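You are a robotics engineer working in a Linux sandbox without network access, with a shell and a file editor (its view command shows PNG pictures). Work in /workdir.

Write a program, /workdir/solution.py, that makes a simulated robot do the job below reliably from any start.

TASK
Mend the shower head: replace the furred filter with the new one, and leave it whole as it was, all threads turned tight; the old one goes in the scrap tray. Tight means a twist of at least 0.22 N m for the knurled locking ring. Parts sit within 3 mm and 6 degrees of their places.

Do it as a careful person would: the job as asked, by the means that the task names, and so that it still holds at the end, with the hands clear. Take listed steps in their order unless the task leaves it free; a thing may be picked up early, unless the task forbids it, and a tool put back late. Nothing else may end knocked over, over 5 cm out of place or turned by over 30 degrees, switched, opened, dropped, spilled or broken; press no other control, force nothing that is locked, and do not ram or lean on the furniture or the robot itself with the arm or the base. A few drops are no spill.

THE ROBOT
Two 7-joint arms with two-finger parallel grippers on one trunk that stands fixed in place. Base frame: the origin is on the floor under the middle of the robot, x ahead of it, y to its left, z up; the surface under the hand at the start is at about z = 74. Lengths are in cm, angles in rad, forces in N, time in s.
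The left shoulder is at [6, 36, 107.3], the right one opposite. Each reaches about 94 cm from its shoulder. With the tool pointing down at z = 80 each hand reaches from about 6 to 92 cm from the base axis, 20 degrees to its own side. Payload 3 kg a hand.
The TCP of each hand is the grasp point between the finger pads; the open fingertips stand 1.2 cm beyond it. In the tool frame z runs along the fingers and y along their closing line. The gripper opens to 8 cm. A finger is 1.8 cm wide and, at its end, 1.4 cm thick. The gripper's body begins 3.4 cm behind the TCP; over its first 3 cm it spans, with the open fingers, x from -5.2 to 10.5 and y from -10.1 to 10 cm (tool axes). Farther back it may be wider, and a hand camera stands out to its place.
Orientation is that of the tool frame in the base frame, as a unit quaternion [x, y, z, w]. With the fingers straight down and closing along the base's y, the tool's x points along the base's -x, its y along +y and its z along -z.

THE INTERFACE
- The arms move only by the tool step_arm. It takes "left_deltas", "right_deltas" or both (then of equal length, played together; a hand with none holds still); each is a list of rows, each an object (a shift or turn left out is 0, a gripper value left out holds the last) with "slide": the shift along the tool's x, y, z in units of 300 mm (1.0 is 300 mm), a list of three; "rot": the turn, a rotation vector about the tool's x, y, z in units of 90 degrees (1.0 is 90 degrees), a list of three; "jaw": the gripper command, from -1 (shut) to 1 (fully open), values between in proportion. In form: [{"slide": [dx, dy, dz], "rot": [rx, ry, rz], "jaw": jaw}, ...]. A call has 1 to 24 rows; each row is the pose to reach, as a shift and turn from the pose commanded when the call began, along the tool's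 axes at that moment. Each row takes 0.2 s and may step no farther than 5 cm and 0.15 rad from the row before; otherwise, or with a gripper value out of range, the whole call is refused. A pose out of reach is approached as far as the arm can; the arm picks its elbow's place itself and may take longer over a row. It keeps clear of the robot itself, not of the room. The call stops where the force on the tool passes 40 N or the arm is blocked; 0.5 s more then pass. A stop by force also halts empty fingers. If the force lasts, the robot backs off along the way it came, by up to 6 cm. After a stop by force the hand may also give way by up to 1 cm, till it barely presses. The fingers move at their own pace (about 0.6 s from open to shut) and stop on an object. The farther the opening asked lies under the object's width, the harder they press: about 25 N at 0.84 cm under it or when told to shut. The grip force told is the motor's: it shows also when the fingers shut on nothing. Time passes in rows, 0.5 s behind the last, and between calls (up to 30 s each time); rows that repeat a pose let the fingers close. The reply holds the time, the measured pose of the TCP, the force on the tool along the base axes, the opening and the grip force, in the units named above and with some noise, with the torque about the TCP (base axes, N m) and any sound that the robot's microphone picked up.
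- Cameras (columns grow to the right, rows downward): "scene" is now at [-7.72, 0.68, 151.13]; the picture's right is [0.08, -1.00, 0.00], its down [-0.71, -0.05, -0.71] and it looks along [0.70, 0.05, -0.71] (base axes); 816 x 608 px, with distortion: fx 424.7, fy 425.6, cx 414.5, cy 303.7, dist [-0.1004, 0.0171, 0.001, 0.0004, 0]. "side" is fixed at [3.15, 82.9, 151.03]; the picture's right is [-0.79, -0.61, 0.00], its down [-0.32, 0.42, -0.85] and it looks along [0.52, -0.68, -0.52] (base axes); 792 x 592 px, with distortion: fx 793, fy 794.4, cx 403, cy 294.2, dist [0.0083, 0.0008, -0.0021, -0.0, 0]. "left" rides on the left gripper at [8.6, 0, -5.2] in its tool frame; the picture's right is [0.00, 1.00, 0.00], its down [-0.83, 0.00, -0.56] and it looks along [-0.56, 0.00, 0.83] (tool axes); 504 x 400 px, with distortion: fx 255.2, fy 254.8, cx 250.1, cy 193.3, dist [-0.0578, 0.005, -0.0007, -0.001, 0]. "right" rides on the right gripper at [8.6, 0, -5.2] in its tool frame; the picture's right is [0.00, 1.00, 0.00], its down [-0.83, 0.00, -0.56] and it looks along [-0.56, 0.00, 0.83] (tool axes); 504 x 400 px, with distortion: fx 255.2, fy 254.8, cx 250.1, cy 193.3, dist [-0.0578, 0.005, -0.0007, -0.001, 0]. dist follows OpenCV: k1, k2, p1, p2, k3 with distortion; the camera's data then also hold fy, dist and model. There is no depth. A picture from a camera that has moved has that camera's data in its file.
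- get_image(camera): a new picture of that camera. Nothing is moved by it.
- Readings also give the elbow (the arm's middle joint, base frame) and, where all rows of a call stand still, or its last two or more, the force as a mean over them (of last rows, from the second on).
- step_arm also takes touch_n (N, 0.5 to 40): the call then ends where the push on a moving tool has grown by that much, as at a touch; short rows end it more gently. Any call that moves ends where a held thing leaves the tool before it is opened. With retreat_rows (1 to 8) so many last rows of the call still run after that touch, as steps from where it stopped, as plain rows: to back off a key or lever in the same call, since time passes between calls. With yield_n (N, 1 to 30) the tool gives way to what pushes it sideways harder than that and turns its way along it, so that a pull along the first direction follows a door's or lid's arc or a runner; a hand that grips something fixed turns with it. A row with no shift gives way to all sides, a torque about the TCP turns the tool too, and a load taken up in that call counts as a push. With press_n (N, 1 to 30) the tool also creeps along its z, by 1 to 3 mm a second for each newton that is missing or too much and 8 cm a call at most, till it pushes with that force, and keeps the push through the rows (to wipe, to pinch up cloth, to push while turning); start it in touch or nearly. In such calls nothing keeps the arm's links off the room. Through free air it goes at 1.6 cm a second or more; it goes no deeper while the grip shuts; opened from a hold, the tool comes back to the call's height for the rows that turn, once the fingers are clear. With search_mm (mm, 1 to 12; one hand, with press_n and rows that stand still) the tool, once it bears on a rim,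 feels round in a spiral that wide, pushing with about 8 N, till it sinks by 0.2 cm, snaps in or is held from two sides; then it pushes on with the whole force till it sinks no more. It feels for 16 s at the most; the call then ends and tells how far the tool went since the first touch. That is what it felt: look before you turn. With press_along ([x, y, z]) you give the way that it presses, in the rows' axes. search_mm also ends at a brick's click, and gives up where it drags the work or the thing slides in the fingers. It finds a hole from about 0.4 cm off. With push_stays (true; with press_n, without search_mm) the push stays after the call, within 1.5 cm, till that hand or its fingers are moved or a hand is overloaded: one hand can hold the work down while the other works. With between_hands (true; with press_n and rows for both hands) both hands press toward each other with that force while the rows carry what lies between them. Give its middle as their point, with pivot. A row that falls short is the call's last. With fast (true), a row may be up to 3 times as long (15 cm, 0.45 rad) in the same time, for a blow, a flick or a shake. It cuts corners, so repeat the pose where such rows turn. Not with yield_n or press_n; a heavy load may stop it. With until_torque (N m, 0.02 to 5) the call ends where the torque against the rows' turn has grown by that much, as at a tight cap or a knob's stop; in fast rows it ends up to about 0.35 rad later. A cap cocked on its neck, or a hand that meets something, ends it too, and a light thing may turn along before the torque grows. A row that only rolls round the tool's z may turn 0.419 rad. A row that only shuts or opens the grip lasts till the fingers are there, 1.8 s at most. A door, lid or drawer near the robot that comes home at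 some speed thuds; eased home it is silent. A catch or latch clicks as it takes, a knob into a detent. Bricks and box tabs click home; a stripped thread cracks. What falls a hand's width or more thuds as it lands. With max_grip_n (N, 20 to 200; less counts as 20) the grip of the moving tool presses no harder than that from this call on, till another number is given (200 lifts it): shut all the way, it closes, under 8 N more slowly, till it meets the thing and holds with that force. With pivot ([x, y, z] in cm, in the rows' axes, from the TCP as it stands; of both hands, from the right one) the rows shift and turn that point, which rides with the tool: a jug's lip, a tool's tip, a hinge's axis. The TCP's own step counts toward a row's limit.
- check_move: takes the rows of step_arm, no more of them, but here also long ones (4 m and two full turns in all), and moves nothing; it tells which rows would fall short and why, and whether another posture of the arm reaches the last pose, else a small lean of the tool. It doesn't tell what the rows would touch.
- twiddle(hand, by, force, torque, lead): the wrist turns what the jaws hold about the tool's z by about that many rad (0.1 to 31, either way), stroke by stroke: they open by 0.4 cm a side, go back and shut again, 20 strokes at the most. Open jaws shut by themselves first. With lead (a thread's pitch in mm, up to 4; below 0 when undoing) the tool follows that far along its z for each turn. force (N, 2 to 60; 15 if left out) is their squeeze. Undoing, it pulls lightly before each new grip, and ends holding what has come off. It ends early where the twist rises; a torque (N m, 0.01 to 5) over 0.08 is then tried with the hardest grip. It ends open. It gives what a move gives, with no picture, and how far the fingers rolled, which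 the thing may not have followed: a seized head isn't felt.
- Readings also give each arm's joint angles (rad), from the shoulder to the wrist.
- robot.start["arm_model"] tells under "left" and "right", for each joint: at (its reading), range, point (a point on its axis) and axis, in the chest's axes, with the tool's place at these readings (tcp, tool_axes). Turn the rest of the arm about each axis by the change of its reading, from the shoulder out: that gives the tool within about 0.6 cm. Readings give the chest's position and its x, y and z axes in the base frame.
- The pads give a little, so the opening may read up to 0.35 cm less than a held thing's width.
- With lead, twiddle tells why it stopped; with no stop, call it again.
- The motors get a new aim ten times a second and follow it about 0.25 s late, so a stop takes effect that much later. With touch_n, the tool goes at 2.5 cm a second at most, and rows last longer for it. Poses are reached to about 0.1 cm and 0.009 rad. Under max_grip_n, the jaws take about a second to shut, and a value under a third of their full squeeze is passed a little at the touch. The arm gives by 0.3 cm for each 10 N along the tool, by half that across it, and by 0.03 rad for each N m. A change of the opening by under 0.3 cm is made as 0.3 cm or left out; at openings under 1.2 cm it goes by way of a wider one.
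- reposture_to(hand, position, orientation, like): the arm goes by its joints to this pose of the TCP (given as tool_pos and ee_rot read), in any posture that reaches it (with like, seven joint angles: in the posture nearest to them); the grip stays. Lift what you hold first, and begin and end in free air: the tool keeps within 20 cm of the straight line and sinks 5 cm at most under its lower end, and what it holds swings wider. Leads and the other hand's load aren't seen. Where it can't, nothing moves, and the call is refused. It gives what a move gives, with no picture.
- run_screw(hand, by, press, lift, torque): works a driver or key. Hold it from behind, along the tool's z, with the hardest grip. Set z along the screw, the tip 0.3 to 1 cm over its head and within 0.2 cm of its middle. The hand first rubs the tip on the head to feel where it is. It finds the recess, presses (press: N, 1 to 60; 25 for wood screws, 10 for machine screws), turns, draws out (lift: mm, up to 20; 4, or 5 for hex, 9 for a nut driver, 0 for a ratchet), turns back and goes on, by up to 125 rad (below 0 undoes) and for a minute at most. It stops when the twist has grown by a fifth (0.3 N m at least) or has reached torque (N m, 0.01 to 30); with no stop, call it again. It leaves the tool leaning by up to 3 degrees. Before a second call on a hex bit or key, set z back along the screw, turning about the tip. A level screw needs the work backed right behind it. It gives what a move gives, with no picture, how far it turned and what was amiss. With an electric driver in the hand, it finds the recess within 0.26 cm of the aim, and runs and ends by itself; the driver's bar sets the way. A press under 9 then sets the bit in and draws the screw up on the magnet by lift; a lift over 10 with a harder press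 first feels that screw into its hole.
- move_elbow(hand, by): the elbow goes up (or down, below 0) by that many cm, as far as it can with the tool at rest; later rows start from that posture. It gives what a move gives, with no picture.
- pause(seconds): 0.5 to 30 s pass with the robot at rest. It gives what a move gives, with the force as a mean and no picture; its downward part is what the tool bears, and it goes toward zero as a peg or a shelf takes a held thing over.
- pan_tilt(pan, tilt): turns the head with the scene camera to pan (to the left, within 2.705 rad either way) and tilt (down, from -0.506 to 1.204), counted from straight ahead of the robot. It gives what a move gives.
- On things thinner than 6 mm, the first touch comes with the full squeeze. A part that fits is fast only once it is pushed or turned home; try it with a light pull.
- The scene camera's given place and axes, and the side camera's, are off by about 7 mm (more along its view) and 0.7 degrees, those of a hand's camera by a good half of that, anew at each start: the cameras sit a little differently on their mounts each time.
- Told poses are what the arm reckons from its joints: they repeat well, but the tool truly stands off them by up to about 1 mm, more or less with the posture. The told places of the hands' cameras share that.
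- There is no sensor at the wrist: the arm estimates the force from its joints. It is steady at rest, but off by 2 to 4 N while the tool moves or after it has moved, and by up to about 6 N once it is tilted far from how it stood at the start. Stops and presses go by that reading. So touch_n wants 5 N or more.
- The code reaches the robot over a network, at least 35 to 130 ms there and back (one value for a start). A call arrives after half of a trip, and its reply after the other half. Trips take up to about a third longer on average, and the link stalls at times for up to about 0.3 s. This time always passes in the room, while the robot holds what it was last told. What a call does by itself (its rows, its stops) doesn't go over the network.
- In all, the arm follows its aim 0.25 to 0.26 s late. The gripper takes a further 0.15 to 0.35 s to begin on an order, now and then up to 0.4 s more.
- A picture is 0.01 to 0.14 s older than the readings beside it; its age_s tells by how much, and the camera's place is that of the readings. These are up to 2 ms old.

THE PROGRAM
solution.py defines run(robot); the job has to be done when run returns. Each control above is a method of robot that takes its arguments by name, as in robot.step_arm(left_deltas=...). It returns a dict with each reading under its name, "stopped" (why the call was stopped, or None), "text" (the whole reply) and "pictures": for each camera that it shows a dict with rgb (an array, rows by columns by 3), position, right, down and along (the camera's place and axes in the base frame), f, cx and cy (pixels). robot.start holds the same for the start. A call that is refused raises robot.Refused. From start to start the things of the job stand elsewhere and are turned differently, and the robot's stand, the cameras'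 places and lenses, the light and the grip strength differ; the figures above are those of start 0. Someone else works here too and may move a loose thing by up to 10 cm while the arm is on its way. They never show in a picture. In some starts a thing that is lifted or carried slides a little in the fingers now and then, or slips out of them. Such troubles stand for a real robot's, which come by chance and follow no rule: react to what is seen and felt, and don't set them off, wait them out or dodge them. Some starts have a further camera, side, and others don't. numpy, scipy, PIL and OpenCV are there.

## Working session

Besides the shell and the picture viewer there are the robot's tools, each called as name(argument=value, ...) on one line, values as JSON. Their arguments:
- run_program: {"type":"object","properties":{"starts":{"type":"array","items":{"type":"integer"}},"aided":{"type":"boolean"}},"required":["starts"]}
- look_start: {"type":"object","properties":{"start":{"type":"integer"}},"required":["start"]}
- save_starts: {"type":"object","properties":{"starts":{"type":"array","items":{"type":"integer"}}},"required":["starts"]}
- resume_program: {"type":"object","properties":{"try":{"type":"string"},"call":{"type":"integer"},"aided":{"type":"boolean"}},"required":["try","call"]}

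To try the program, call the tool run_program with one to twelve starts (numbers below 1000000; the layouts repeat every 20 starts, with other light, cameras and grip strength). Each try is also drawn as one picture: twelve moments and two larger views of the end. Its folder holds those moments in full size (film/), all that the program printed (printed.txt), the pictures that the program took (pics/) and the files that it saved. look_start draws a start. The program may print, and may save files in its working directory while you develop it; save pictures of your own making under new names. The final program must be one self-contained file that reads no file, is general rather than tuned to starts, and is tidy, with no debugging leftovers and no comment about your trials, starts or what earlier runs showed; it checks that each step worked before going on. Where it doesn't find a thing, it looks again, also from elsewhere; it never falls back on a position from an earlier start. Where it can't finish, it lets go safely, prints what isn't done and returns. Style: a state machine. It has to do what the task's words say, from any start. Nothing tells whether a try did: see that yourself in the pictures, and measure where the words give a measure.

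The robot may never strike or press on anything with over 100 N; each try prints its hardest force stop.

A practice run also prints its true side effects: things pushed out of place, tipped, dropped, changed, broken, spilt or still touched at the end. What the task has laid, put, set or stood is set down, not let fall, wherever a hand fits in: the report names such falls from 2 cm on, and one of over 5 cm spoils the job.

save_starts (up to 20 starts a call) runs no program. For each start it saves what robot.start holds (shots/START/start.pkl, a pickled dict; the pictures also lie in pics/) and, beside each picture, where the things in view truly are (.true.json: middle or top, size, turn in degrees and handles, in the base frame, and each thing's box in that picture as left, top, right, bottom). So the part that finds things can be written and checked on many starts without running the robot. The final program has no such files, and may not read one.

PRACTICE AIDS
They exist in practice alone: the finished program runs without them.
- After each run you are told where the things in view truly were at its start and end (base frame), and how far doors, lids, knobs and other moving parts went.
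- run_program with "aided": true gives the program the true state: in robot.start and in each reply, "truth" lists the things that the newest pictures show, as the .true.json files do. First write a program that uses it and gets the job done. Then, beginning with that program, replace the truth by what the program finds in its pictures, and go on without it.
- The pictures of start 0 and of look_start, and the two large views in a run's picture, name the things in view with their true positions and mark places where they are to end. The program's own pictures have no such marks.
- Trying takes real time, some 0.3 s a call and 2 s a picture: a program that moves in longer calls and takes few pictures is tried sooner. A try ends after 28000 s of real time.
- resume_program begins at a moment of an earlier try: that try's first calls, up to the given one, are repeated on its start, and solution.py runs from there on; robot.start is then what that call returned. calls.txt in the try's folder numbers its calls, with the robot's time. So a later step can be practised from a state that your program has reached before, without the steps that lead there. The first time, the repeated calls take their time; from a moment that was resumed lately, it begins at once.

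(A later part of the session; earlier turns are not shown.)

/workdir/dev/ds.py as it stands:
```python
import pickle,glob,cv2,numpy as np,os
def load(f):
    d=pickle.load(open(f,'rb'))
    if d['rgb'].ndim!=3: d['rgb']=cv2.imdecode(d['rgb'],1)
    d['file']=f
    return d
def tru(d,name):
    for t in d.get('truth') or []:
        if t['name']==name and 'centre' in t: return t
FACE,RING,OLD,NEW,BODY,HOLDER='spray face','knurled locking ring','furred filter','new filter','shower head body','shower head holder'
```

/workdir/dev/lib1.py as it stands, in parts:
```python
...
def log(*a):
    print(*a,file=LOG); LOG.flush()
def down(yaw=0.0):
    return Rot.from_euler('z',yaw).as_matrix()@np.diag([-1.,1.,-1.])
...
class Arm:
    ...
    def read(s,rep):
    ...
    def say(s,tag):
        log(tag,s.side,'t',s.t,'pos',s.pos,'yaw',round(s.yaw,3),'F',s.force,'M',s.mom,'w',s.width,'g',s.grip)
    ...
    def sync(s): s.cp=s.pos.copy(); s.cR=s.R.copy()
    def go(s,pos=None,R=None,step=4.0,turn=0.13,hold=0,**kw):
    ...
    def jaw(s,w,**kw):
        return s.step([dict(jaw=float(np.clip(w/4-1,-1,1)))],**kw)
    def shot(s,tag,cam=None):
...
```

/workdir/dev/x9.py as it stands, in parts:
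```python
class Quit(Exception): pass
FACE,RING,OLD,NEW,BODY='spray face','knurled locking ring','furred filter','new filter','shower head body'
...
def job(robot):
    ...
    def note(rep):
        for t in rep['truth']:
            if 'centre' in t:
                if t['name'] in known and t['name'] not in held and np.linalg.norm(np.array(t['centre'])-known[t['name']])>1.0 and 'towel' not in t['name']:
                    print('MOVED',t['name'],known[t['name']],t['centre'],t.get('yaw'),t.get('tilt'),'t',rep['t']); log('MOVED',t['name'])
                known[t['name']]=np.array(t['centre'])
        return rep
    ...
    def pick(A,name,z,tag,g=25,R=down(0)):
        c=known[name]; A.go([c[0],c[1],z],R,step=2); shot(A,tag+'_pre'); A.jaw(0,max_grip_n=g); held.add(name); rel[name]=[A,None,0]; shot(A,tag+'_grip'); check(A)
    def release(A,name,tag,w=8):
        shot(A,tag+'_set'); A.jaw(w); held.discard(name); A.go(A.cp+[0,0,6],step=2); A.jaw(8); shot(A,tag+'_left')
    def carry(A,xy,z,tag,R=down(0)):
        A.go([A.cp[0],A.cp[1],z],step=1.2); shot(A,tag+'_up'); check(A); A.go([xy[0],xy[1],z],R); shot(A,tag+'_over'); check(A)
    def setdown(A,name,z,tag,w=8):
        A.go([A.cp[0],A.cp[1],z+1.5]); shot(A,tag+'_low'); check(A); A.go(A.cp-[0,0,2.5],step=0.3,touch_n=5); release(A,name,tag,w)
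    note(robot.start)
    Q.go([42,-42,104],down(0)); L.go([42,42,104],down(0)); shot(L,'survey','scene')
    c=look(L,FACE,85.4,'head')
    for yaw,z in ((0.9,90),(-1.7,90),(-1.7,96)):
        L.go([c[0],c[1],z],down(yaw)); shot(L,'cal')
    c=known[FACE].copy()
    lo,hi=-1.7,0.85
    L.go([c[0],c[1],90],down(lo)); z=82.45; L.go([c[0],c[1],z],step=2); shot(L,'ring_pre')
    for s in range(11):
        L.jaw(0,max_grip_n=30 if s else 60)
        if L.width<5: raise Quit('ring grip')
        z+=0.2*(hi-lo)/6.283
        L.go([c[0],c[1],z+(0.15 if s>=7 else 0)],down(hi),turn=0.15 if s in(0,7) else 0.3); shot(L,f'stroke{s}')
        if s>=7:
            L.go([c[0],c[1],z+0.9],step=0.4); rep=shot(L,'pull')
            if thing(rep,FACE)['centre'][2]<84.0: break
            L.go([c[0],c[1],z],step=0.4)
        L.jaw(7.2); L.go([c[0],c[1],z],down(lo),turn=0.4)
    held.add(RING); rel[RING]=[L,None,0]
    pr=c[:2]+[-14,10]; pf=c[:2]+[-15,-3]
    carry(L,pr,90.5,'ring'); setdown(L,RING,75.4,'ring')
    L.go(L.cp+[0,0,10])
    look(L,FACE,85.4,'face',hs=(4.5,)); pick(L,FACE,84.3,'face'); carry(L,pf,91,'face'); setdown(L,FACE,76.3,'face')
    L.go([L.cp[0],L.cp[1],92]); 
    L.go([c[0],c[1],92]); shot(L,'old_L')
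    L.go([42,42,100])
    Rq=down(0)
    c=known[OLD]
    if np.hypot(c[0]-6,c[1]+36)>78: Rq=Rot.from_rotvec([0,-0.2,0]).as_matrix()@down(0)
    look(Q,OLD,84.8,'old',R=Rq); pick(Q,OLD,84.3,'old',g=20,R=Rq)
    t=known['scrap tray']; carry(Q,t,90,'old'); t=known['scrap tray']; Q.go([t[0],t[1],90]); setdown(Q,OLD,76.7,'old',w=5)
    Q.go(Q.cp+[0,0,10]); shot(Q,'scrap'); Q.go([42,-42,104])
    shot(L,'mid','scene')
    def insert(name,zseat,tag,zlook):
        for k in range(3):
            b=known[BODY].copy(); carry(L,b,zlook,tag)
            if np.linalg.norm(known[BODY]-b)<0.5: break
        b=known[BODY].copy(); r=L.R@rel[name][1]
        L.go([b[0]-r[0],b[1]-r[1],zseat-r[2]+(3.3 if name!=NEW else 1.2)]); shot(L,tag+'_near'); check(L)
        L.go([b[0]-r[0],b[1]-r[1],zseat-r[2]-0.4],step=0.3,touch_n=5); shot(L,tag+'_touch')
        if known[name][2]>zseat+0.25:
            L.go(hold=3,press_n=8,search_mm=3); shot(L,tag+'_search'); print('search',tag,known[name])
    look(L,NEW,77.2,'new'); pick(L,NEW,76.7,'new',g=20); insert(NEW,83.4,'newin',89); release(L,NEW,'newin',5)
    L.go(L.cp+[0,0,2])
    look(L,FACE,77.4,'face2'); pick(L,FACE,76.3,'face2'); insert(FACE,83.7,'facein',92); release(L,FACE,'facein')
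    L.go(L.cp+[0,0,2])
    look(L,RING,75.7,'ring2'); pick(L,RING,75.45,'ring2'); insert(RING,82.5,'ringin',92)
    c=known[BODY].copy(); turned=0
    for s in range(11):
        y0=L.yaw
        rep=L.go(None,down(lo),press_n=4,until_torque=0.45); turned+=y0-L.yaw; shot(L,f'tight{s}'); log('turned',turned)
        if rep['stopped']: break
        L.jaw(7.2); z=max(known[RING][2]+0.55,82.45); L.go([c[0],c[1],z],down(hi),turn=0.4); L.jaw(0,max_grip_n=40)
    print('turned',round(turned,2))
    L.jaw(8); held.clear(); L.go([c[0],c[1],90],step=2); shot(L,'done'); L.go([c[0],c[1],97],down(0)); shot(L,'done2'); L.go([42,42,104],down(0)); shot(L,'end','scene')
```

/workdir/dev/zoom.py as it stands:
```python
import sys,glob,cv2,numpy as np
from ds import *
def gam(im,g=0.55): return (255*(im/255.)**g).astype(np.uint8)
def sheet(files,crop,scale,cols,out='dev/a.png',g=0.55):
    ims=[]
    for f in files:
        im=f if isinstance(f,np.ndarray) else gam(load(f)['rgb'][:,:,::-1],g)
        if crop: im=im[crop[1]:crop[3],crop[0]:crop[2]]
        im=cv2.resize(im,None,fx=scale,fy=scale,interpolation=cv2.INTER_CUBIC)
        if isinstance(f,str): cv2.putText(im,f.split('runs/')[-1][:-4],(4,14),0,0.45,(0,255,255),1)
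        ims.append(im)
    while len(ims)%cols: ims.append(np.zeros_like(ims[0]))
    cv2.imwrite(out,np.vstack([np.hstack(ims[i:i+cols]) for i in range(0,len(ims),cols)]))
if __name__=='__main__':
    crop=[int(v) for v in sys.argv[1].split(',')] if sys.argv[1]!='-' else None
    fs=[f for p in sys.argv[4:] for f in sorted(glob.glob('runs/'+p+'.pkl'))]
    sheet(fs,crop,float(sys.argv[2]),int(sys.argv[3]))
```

```bash
cd /workdir; python3 - <<'E'
s=open('dev/x9.py').read()
s=s.replace("L.go([c[0],c[1],z+(0.15 if s>=7 else 0)],down(hi),turn=0.15 if s in(0,7) else 0.3); shot(L,f'stroke{s}')",
"L.go([c[0],c[1],z+(0.15 if s>=7 else 0)],down(hi),turn=0.15 if s in(0,7) else 0.3)\n        if s in(0,4,7): shot(L,f'stroke{s}')")
s=s.replace("    note(robot.start)\n","    note(robot.start)\n    G=20 if int(robot.start['left_tool_pos'][0]*100)%2 else 200; print('G',G)\n")
s=s.replace("pick(Q,OLD,84.3,'old',g=20,R=Rq)","pick(Q,OLD,84.1,'old',g=G,R=Rq)")
s=s.replace("t=known['scrap tray']; carry(Q,t,90,'old'); t=known['scrap tray']; Q.go([t[0],t[1],90]); setdown(Q,OLD,76.7,'old',w=5)","t=known['scrap tray']; carry(Q,t,90,'old',R=Rq); t=known['scrap tray']; Q.go([t[0],t[1],90]); setdown(Q,OLD,76.5,'old',w=5)")
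s=s.replace("pick(L,NEW,76.7,'new',g=20)","pick(L,NEW,76.5,'new',g=G)")
a=s.index("    c=known[BODY].copy(); turned=0"); b=s.index("    print('turned'")
s=s[:a]+'''    c=known[BODY].copy(); turned=0
    y0=L.yaw; L.go(None,down(lo),press_n=4,until_torque=0.45); turned+=y0-L.yaw; shot(L,'tight0')
    for s in range(1,11):
        L.jaw(7.2); z=82.45+0.2*max(19.2-turned,0)/6.283; L.sync(); L.go([c[0],c[1],z],down(hi),turn=0.4); L.jaw(0,max_grip_n=30 if s<6 else 60)
        y0=L.yaw
        rep=L.go([c[0],c[1],z-0.2*2.55/6.283],down(lo),turn=0.3 if s<6 else 0.13,until_torque=0.45); turned+=y0-L.yaw; log('turned',turned); L.say('stroke')
        if s in(1,3,5) or s>6 or rep['stopped']: shot(L,f'tight{s}')
        if rep['stopped']: break
'''+s[b:]
open('dev/x10.py','w').write(s)
E
cat dev/lib1.py dev/x10.py > solution.py; python3 -c "import ast;ast.parse(open('solution.py').read())"
```

```text
(no output)
```

run_program(starts=[4,5,6,7], aided=true)

```text
start 4: the program ran to its end; ended at 172 s after 137 calls; force stops 0; side effects: none; picture: runs/011_start4/film.png
truly, at the start (base frame, cm): shower head holder middle [67.8, 0.5, 75.8], turned -115.0 degrees; shower head body middle [67.8, 0.5, 79.2], turned -115.0 degrees; new filter middle [60.0, 22.2, 75.8], turned -72.0 degrees; spray face middle [67.8, 0.5, 83.7], turned -115.0 degrees; knurled locking ring middle [67.8, 0.5, 81.9], turned -115.0 degrees; scrap tray top [65.0, -31.3, 74.4], turned -71.0 degrees; spares tray middle [60.0, 22.2, 74.6], turned -72.0 degrees; scrap tray middle [65.0, -31.3, 75.2], turned -71.0 degrees
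truly, at the end (base frame, cm): shower head holder middle [67.8, 0.5, 75.8], turned -115.0 degrees; shower head body middle [67.8, 0.5, 79.2], turned -115.0 degrees; new filter middle [61.6, 28.0, 75.8], turned 62.0 degrees; spray face middle [52.9, -2.5, 75.7], turned -100.0 degrees; knurled locking ring middle [53.6, 10.4, 74.8], turned -75.0 degrees; furred filter middle [65.1, -31.4, 75.8], turned -114.0 degrees; scrap tray top [65.0, -31.3, 74.4], turned -71.0 degrees; shower head leaflet middle [90.5, 7.3, 87.3], turned -90.0 degrees; spares tray middle [60.1, 22.2, 74.6], turned -72.0 degrees; scrap tray middle [65.0, -31.3, 75.2], turned -71.0 degrees
G 20
SLID new filter [-0.2  -0.07  0.67] [-1.7   6.2   7.91] 171 newin_up t 165.9
SLID new filter [-1.7   6.2   7.91] [ 6.04 27.56 13.15] 180 newin_over t 167.9
QUIT lost {'new filter'} t 167.9

start 5: the program ran to its end; ended at 267 s after 223 calls; force stops 0; side effects: none; picture: runs/011_start5/film.png
truly, at the start (base frame, cm): shower head holder middle [52.7, 0.4, 75.8], turned -89.0 degrees; shower head body middle [52.7, 0.4, 79.2], turned -89.0 degrees; new filter middle [64.7, 32.9, 75.8], turned -60.0 degrees; spray face middle [52.7, 0.4, 83.7], turned -89.0 degrees; knurled locking ring middle [52.7, 0.4, 81.9], turned -89.0 degrees; scrap tray top [69.6, -22.7, 74.4], turned -76.0 degrees; spares tray middle [64.7, 32.9, 74.6], turned -60.0 degrees; scrap tray middle [69.6, -22.7, 75.2], turned -76.0 degrees
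truly, at the end (base frame, cm): shower head holder middle [52.7, 0.4, 75.8], turned -91.0 degrees; shower head body middle [52.7, 0.4, 79.2], turned -90.0 degrees; new filter middle [52.6, 0.4, 83.4], turned -53.0 degrees; spray face middle [52.6, 0.4, 83.7], turned -86.0 degrees; knurled locking ring middle [52.7, 0.4, 81.9], turned -59.0 degrees; furred filter middle [69.7, -22.6, 75.8], turned -81.0 degrees; scrap tray top [69.6, -22.7, 74.4], turned -76.0 degrees; spares tray middle [64.7, 32.9, 74.6], turned -60.0 degrees; guest towel middle [69.4, -48.5, 76.4], its own corners [[57.7, -44.5, 74.7], [59.3, -54.9, 74.7], [80.0, -54.9, 76.5], [81.9, -42.6, 78.9]], 26% lying open; laundry tub middle [69.5, -48.7, 77.2], turned -90.0 degrees; scrap tray middle [69.6, -22.7, 75.2], turned -76.0 degrees
G 20
SLID knurled locking ring [-0.02  0.02  0.58] [ 0.07 -0.01  0.4 ] 1 tight1 t 211.4
turned 19.15

start 6: the program crashed; ended at 151 s after 122 calls; force stops 0; side effects: none; picture: runs/011_start6/film.png
truly, at the start (base frame, cm): shower head holder middle [57.4, -3.8, 75.8], turned -123.0 degrees; shower head body middle [57.4, -3.8, 79.2], turned -123.0 degrees; new filter middle [60.6, 24.4, 75.8], turned -67.0 degrees; spray face middle [57.4, -3.8, 83.7], turned -123.0 degrees; knurled locking ring middle [57.4, -3.8, 81.9], turned -123.0 degrees; scrap tray top [62.0, -24.6, 74.4], turned -78.0 degrees; spares tray middle [60.6, 24.4, 74.6], turned -67.0 degrees; scrap tray middle [62.0, -24.6, 75.2], turned -78.0 degrees
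truly, at the end (base frame, cm): shower head holder middle [57.4, -3.8, 75.8], turned -123.0 degrees; shower head body middle [57.4, -3.8, 79.2], turned -121.0 degrees; new filter middle [59.7, 19.9, 75.8], turned -71.0 degrees; spray face middle [42.4, -6.8, 75.7], turned -120.0 degrees; knurled locking ring middle [43.5, 6.3, 74.8], turned -86.0 degrees; furred filter middle [62.0, -24.6, 75.8], turned -121.0 degrees; scrap tray top [62.0, -24.6, 74.4], turned -78.0 degrees; spares tray middle [60.6, 24.4, 74.6], turned -67.0 degrees; guest towel middle [64.4, -53.5, 76.4], its own corners [[52.7, -49.5, 74.7], [54.3, -59.9, 74.7], [75.0, -59.9, 76.5], [76.9, -47.6, 78.9]], 26% lying open; laundry tub middle [64.5, -53.7, 77.2], turned -90.0 degrees; shower head leaflet middle [85.9, -6.7, 87.3], turned -101.0 degrees; scrap tray middle [62.0, -24.6, 75.2], turned -78.0 degrees
G 200
Traceback (most recent call last):
  File "solution.py", line 72, in run
    try: job(robot)
         ~~~^^^^^^^
  File "solution.py", line 160, in job
    look(L,NEW,77.2,'new'); pick(L,NEW,76.5,'new',g=G); insert(NEW,83.4,'newin',89); release(L,NEW,'newin',5)
    ~~~~^^^^^^^^^^^^^^^^^^
  File "solution.py", line 105, in look
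    A.go([c[0],c[1],max(A.cp[2],ztop+h)],R); A.go([c[0],c[1],ztop+h]); shot(A,f'{tag}{h}')
                                                                       ~~~~^^^^^^^^^^^^^^^
  File "solution.py", line 91, in shot
    rep=note(A.shot(tag,cam))
  File "solution.py", line 86, in note
    print('MOVED',t['name'],known[t['name']],t['centre'],t.get('yaw'),t.get('tilt'),'t',rep['t']); log('MOVED',t['name'])
                                                                                        ~~~^^^^^
KeyError: 't'

start 7: the program ran to its end; ended at 271 s after 223 calls; force stops 0; side effects: none; picture: runs/011_start7/film.png
truly, at the start (base frame, cm): shower head holder middle [66.2, 0.1, 75.8], turned -82.0 degrees; shower head body middle [66.2, 0.1, 79.2], turned -82.0 degrees; new filter middle [72.9, 17.5, 75.8], turned -89.0 degrees; spray face middle [66.2, 0.1, 83.7], turned -82.0 degrees; knurled locking ring middle [66.2, 0.1, 81.9], turned -82.0 degrees; scrap tray top [71.5, -32.9, 74.4], turned -116.0 degrees; spares tray middle [72.9, 17.5, 74.6], turned -89.0 degrees; scrap tray middle [71.5, -32.9, 75.2], turned -116.0 degrees
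truly, at the end (base frame, cm): shower head holder middle [66.2, 0.1, 75.8], turned -83.0 degrees; shower head body middle [66.2, 0.1, 79.2], turned -83.0 degrees; new filter middle [66.2, 0.1, 83.4], turned -91.0 degrees; spray face middle [66.2, 0.1, 83.7], turned -83.0 degrees; knurled locking ring middle [66.2, 0.1, 81.9], turned -52.0 degrees; furred filter middle [71.5, -33.0, 75.8], turned -79.0 degrees; scrap tray top [71.5, -32.9, 74.4], turned -116.0 degrees; scrap tray middle [71.5, -32.9, 75.2], turned -116.0 degrees
G 20
turned 19.11
```

```bash
cd /workdir; ls runs/011_start4/*.pkl | tail -9; sed -n '/new12/,$p' runs/011_start4/log.txt | cut -c1-360; python3 dev/zoom.py - 1.2 3 '011_start4/*new4.5' '011_start4/*new_grip' '011_start4/*newin_up' '011_start4/*newin_over' '011_start6/*new12'  '011_start4/*new_pre'; tail -30 runs/011_start4/calls.txt | cut -c1-200
```

```text
runs/011_start4/039_new_pre.pkl
runs/011_start4/040_new_grip.pkl
runs/011_start4/041_newin_up.pkl
runs/011_start4/042_newin_over.pkl
runs/011_start4/043_quit.pkl
runs/011_start4/044_quit_up.pkl
runs/011_start4/045_quit.pkl
runs/011_start4/046_quit_up.pkl
runs/011_start4/047_quit_scene.pkl
037_new12 left t 157.1 pos [59.82 22.16 89.17] yaw 0.002 F [2.2 0.8 1.5] M [-0.07  0.44 -0.17] w 7.98 g 0.1
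       holder [67.8, 0.5, 75.8] y-115 t0 | body [67.8, 0.5, 79.2] y-115 t0 | new [60.0, 22.2, 75.8] y-72 t0 | face [52.9, -2.5, 75.7] y-100 t0 | ring [53.6, 10.4, 74.8] y-75 t0 | fur [65.1, -31.4, 75.8] y-114 t0 | spa [60.0, 22.2, 74.6] y-72 t0 | scr [65.0, -31.3, 75.2] y-71 t0
038_new4.5 left t 159.2 pos [59.9  22.18 81.76] yaw 0.004 F [1.8 0.6 0.7] M [-0.19  0.25 -0.08] w 7.98 g 0.0
       holder [67.8, 0.5, 75.8] y-115 t0 | body [67.8, 0.5, 79.2] y-115 t0 | new [60.0, 22.2, 75.8] y-72 t0 | face [52.9, -2.5, 75.7] y-100 t0 | ring [53.6, 10.4, 74.8] y-75 t0 | fur [65.1, -31.4, 75.8] y-114 t0 | spa [60.0, 22.2, 74.6] y-72 t0 | scr [65.0, -31.3, 75.2] y-71 t0
039_new_pre left t 160.5 pos [59.91 22.16 76.48] yaw 0.002 F [ 0.6  3.2 -0.3] M [-0.52  0.24  0.07] w 7.98 g 0.2
       holder [67.8, 0.5, 75.8] y-115 t0 | body [67.8, 0.5, 79.2] y-115 t0 | new [60.0, 22.2, 75.8] y-72 t0 | face [52.9, -2.5, 75.7] y-100 t0 | ring [53.6, 10.4, 74.8] y-75 t0 | fur [65.1, -31.4, 75.8] y-114 t0 | spa [60.0, 22.2, 74.6] y-72 t0 | scr [65.0, -31.3, 75.2] y-71 t0
040_new_grip left t 163.7 pos [59.9  22.17 76.47] yaw 0.002 F [ 0.5  3.3 -0.5] M [-0.52  0.24  0.06] w 3.0 g 20.2
       holder [67.8, 0.5, 75.8] y-115 t0 | body [67.8, 0.5, 79.2] y-115 t0 | new [60.1, 22.1, 75.8] y-72 t0 | face [52.9, -2.5, 75.7] y-100 t0 | ring [53.6, 10.4, 74.8] y-75 t0 | fur [65.1, -31.4, 75.8] y-114 t0 | spa [60.1, 22.2, 74.6] y-72 t0 | scr [65.0, -31.3, 75.2] y-71 t0
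   >> 165.9 stopped in row 7 (left hand): the held thing left the tool; the commanded pose is now the measured one
041_newin_up left t 165.9 pos [59.92 22.24 83.95] yaw 0.004 F [ 1.5  1.6 -0.7] M [-0.27  0.27 -0.16] w 1.54 g 0.1
       holder [67.8, 0.5, 75.8] y-115 t0 | body [67.8, 0.5, 79.2] y-115 t0 | new [61.6, 28.4, 76.0] y53 t171 | face [52.9, -2.5, 75.7] y-100 t0 | ring [53.6, 10.4, 74.8] y-75 t0 | fur [65.1, -31.4, 75.8] y-114 t0 | spa [60.1, 22.2, 74.6] y-72 t0 | scr [65.0, -31.3, 75.2] y-71 t0
SLID
042_newin_over left t 167.9 pos [67.75  0.49 89.01] yaw 0.004 F [ 1.6  0.9 -0.9] M [-0.21  0.34 -0.09] w 0.0 g 17.6
       holder [67.8, 0.5, 75.8] y-115 t0 | body [67.8, 0.5, 79.2] y-115 t0 | new [61.6, 28.0, 75.8] y62 t180 | face [52.9, -2.5, 75.7] y-100 t0 | ring [53.6, 10.4, 74.8] y-75 t0 | fur [65.1, -31.4, 75.8] y-114 t0 | spa [60.1, 22.2, 74.6] y-72 t0 | scr [65.0, -31.3, 75.2] y-71 t0
SLID
QUIT lost {'new filter'} t 167.9
043_quit left t 167.9 pos [67.75  0.49 89.01] yaw 0.004 F [ 1.6  0.9 -0.9] M [-0.21  0.34 -0.09] w 0.0 g 17.6
       holder [67.8, 0.5, 75.8] y-115 t0 | body [67.8, 0.5, 79.2] y-115 t0 | new [61.6, 28.0, 75.8] y62 t180 | face [52.9, -2.5, 75.7] y-100 t0 | ring [53.6, 10.4, 74.8] y-75 t0 | fur [65.1, -31.4, 75.8] y-114 t0 | spa [60.1, 22.2, 74.6] y-72 t0 | scr [65.0, -31.3, 75.2] y-71 t0
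044_quit_up left t 170.3 pos [67.75  0.41 98.88] yaw -0.004 F [ 1.3  2.9 -0.4] M [-0.37  0.27 -0.05] w 0.0 g 18.3
       holder [67.8, 0.5, 75.8] y-115 t0 | body [67.8, 0.5, 79.2] y-115 t0 | new [61.6, 28.0, 75.8] y62 t180 | face [52.9, -2.5, 75.7] y-100 t0 | ring [53.6, 10.4, 74.8] y-75 t0 | fur [65.1, -31.4, 75.8] y-114 t0 | spa [60.1, 22.2, 74.6] y-72 t0 | scr [65.0, -31.3, 75.2] y-71 t0
045_quit right t 152.0 pos [ 42.04 -42.05 103.97] yaw -0.002 F [-0.3 -0.4  0.4] M [-0.02  0.04 -0.17] w 7.99 g 0.0
       holder [67.8, 0.5, 75.8] y-115 t0 | body [67.8, 0.5, 79.2] y-115 t0 | new [61.6, 28.0, 75.8] y62 t180 | face [52.9, -2.5, 75.7] y-100 t0 | ring [53.6, 10.4, 74.8] y-75 t0 | fur [65.1, -31.4, 75.8] y-114 t0 | spa [60.1, 22.2, 74.6] y-72 t0 | scr [65.0, -31.3, 75.2] y-71 t0
046_quit_up right t 172.1 pos [ 42.1  -42.02 114.02] yaw -0.002 F [-0.3  1.   1.1] M [-0.11 -0.07 -0.07] w 7.99 g 0.0
       holder [67.8, 0.5, 75.8] y-115 t0 | body [67.8, 0.5, 79.2] y-115 t0 | new [61.6, 28.0, 75.8] y62 t180 | face [52.9, -2.5, 75.7] y-100 t0 | ring [53.6, 10.4, 74.8] y-75 t0 | fur [65.1, -31.4, 75.8] y-114 t0 | spa [60.1, 22.2, 74.6] y-72 t0 | scr [65.0, -31.3, 75.2] y-71 t0
047_quit_scene right t 172.1 pos [ 42.1  -42.02 114.02] yaw -0.002 F [-0.3  1.   1.1] M [-0.11 -0.07 -0.07] w 7.99 g 0.0
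       holder [67.8, 0.5, 75.8] y-115 t0 | body [67.8, 0.5, 79.2] y-115 t0 | new [61.6, 28.0, 75.8] y62 t180 | face [52.9, -2.5, 75.7] y-100 t0 | ring [53.6, 10.4, 74.8] y-75 t0 | fur [65.1, -31.4, 75.8] y-114 t0 | spa [60.1, 22.2, 74.6] y-72 t0 | scr [65.0, -31.3, 75.2] y-71 t0
108 143.9 s get_image
109 145.2 s step_arm
110 146.4 s step_arm
111 147.7 s step_arm
112 147.8 s get_image
113 149.1 s step_arm
114 149.2 s get_image
115 152.0 s step_arm
116 152.2 s get_image
117 155.1 s step_arm
118 157.1 s step_arm
119 157.2 s get_image
120 158.1 s step_arm
121 159.2 s step_arm
122 159.3 s get_image
123 160.5 s step_arm
124 160.7 s get_image
125 163.7 s step_arm
126 163.9 s get_image
127 165.9 s step_arm
128 166.0 s get_image
129 167.9 s step_arm
130 168.0 s get_image
131 168.2 s get_image
132 170.3 s step_arm
133 170.4 s get_image
134 170.6 s get_image
135 172.1 s step_arm
136 172.2 s get_image
137 172.4 s get_image
```

View /workdir/dev/a.png

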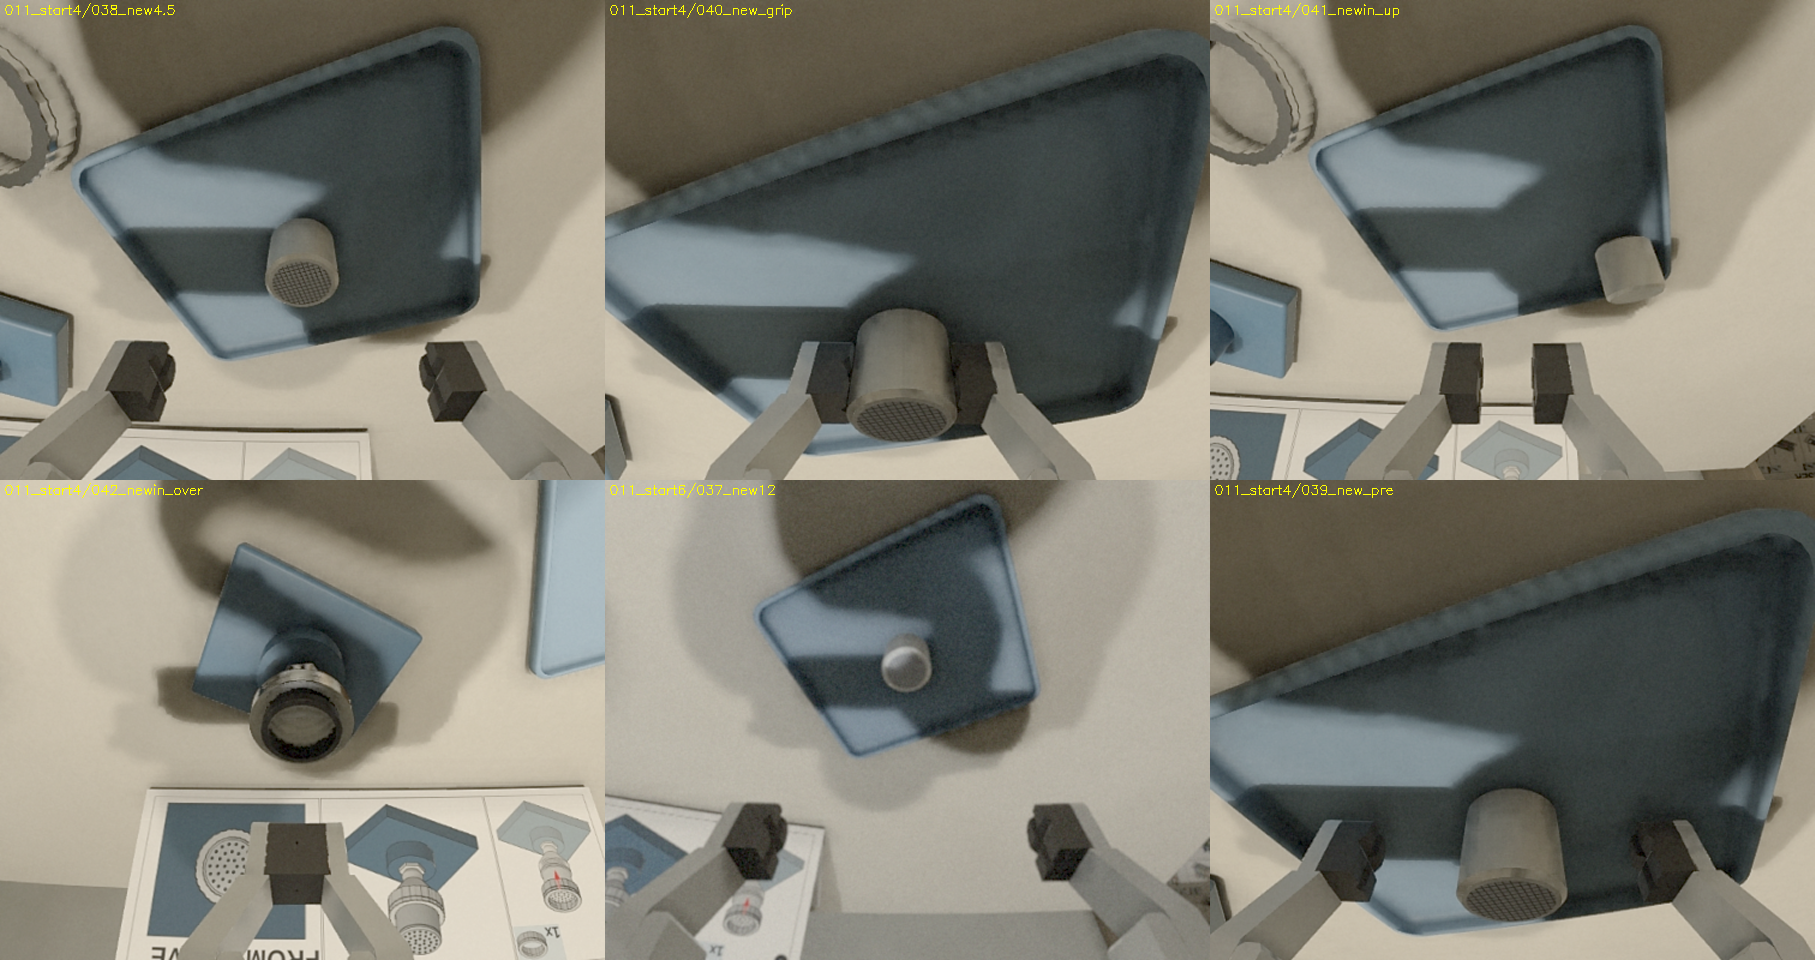

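```bash
cd /workdir; sed -i "s/'t',rep\['t'\])/'t',L.t,Q.t)/" dev/x10.py; grep -n "MOVED" dev/x10.py; cat dev/lib1.py dev/x10.py > solution.py; sed -n '/ringin_over/,$p' runs/011_start5/log.txt | cut -c1-230 | head -40
```

```text
18:                    print('MOVED',t['name'],known[t['name']],t['centre'],t.get('yaw'),t.get('tilt'),'t',L.t,Q.t); log('MOVED',t['name'])
062_ringin_over left t 195.8 pos [52.67  0.4  91.99] yaw -0.004 F [2.1 2.9 0.6] M [-0.12  0.16 -0.2 ] w 5.66 g 22.3
       holder [52.7, 0.4, 75.8] y-89 t0 | body [52.7, 0.4, 79.2] y-87 t0 | new [52.7, 0.3, 83.4] y-60 t0 | face [52.8, 0.4, 83.7] y-83 t0 | ring [52.6, 0.3, 91.4] y-50 t0 | fur [69.7, -22.6, 75.8] y-81 t0 | scr [69.6, -22.7, 75.2]
063_ringin_near left t 197.0 pos [52.8   0.47 86.36] yaw -0.006 F [3.  1.1 0.3] M [ 0.02  0.23 -0.02] w 5.66 g 22.4
       holder [52.7, 0.4, 75.8] y-89 t0 | body [52.7, 0.4, 79.2] y-87 t0 | new [52.7, 0.3, 83.4] y-60 t0 | face [52.8, 0.4, 83.7] y-83 t0 | ring [52.7, 0.5, 85.7] y-50 t0 | fur [69.7, -22.6, 75.8] y-81 t0 | scr [69.6, -22.7, 75.2]
   >> 200.4 stopped in row 13 (left hand): the force on the tool changed by as much as was asked; the commanded pose now lies on the row's line, as far along as the tool got
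064_ringin_touch left t 200.4 pos [52.75  0.42 83.15] yaw -0.006 F [ 4.3  1.3 -0.2] M [-0.1   0.42 -0.05] w 5.63 g 22.0
       holder [52.7, 0.4, 75.8] y-89 t0 | body [52.7, 0.4, 79.2] y-89 t0 | new [52.7, 0.4, 83.4] y-52 t0 | face [52.6, 0.4, 83.7] y-85 t0 | ring [52.7, 0.4, 82.5] y-49 t0 | fur [69.7, -22.6, 75.8] y-81 t0 | scr [69.6, -22.7, 75.2]
065_tight0 left t 203.9 pos [52.68  0.42 83.08] yaw -1.691 F [ 2.7 -1.3  3.8] M [-0.09  0.24 -0.02] w 5.59 g 20.5
       holder [52.7, 0.4, 75.8] y-89 t0 | body [52.7, 0.4, 79.2] y-91 t1 | new [52.7, 0.4, 83.4] y-54 t1 | face [52.7, 0.5, 83.7] y-86 t1 | ring [52.7, 0.4, 82.5] y-143 t1 | fur [69.7, -22.6, 75.8] y-81 t0 | scr [69.6, -22.7, 75.2
turned 4.236999899914983
stroke left t 211.4 pos [52.7   0.33 82.8 ] yaw -1.702 F [-0.1  0.1 -0.5] M [-0.11  0.3  -0.05] w 5.61 g 29.1
066_tight1 left t 211.4 pos [52.7   0.33 82.8 ] yaw -1.702 F [-0.1  0.1 -0.5] M [-0.11  0.3  -0.05] w 5.61 g 29.1
       holder [52.7, 0.4, 75.8] y-89 t0 | body [52.7, 0.4, 79.2] y-92 t1 | new [52.7, 0.4, 83.4] y-55 t1 | face [52.7, 0.5, 83.7] y-87 t1 | ring [52.7, 0.4, 82.4] y71 t1 | fur [69.7, -22.6, 75.8] y-81 t0 | scr [69.6, -22.7, 75.2] 
SLID
turned 6.783414951650093
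stroke left t 218.7 pos [52.69  0.35 82.85] yaw -1.7 F [2.4 2.8 1.2] M [-0.11  0.35  0.03] w 5.7 g 28.9
turned 9.342567084116405
stroke left t 226.0 pos [52.7   0.41 82.77] yaw -1.705 F [ 5.6 -2.2 -0.5] M [ 0.05  0.03 -0.16] w 5.75 g 29.3
067_tight3 left t 226.0 pos [52.7   0.41 82.77] yaw -1.705 F [ 5.6 -2.2 -0.5] M [ 0.05  0.03 -0.16] w 5.75 g 29.3
       holder [52.7, 0.4, 75.8] y-89 t0 | body [52.7, 0.4, 79.2] y-92 t1 | new [52.8, 0.4, 83.4] y-54 t1 | face [52.7, 0.4, 83.7] y-87 t1 | ring [52.7, 0.4, 82.2] y139 t1 | fur [69.7, -22.6, 75.8] y-81 t0 | scr [69.6, -22.7, 75.2]
turned 11.890123217520081
stroke left t 233.4 pos [52.7   0.39 82.66] yaw -1.698 F [3.4 1.1 0.2] M [ 0.1   0.49 -0.09] w 5.75 g 29.0
turned 14.444813134244317
stroke left t 240.5 pos [52.68  0.39 82.59] yaw -1.705 F [4.3 0.9 1.2] M [-0.01  0.29  0.01] w 5.73 g 29.3
068_tight5 left t 240.5 pos [52.68  0.39 82.59] yaw -1.705 F [4.3 0.9 1.2] M [-0.01  0.29  0.01] w 5.73 g 29.3
       holder [52.7, 0.4, 75.8] y-89 t0 | body [52.7, 0.4, 79.2] y-92 t0 | new [52.6, 0.4, 83.4] y-56 t0 | face [52.6, 0.3, 83.7] y-88 t0 | ring [52.7, 0.4, 82.1] y-153 t0 | fur [69.7, -22.6, 75.8] y-81 t0 | scr [69.6, -22.7, 75.2
turned 16.994189115183794
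stroke left t 249.9 pos [52.67  0.39 82.55] yaw -1.698 F [2.  1.9 0.9] M [-0.07  0.32 -0.06] w 5.68 g 28.9
   >> 258.9 stopped in row 19 (left hand): the torque grew by the amount asked; the commanded pose is now the measured one
turned 19.151612636264275
stroke left t 258.9 pos [52.68  0.45 82.43] yaw -1.31 F [2.8 0.2 0.2] M [ 0.    0.18 -0.1 ] w 5.59 g 29.0
069_tight7 left t 258.9 pos [52.68  0.45 82.43] yaw -1.31 F [2.8 0.2 0.2] M [ 0.    0.18 -0.1 ] w 5.59 g 29.0
       holder [52.7, 0.4, 75.8] y-91 t0 | body [52.7, 0.4, 79.2] y-90 t0 | new [52.6, 0.4, 83.4] y-53 t0 | face [52.6, 0.4, 83.7] y-86 t0 | ring [52.7, 0.4, 81.9] y-60 t0 | fur [69.7, -22.6, 75.8] y-81 t0 | scr [69.6, -22.7, 75.2]
070_done left t 261.5 pos [52.73  0.41 90.01] yaw -1.31 F [ 0.2  1.2 -0.2] M [-0.12 -0.02 -0.18] w 7.98 g 0.1
       holder [52.7, 0.4, 75.8] y-91 t0 | body [52.7, 0.4, 79.2] y-90 t0 | new [52.6, 0.4, 83.4] y-53 t0 | face [52.6, 0.4, 83.7] y-86 t0 | ring [52.7, 0.4, 81.9] y-59 t0 | fur [69.7, -22.6, 75.8] y-81 t0 | scr [69.6, -22.7, 75.2]
071_done2 left t 264.4 pos [52.64  0.4  96.98] yaw 0.004 F [2.3 1.5 0. ] M [ 0.01  0.22 -0.11] w 7.98 g 0.1
       holder [52.7, 0.4, 75.8] y-91 t0 | body [52.7, 0.4, 79.2] y-90 t0 | new [52.6, 0.4, 83.4] y-53 t0 | face [52.6, 0.4, 83.7] y-86 t0 | ring [52.7, 0.4, 81.9] y-59 t0 | fur [69.7, -22.6, 75.8] y-81 t0 | scr [69.6, -22.7, 75.2]
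072_end left t 267.2 pos [ 42.14  42.09 103.93] yaw 0.0 F [ 2.9 -0.1  0. ] M [ 0.1   0.22 -0.1 ] w 7.98 g 0.0
       holder [52.7, 0.4, 75.8] y-91 t0 | body [52.7, 0.4, 79.2] y-90 t0 | new [52.6, 0.4, 83.4] y-53 t0 | face [52.6, 0.4, 83.7] y-86 t0 | ring [52.7, 0.4, 81.9] y-59 t0 | fur [69.7, -22.6, 75.8] y-81 t0 | spa [64.7, 32.9, 74.6] 
```

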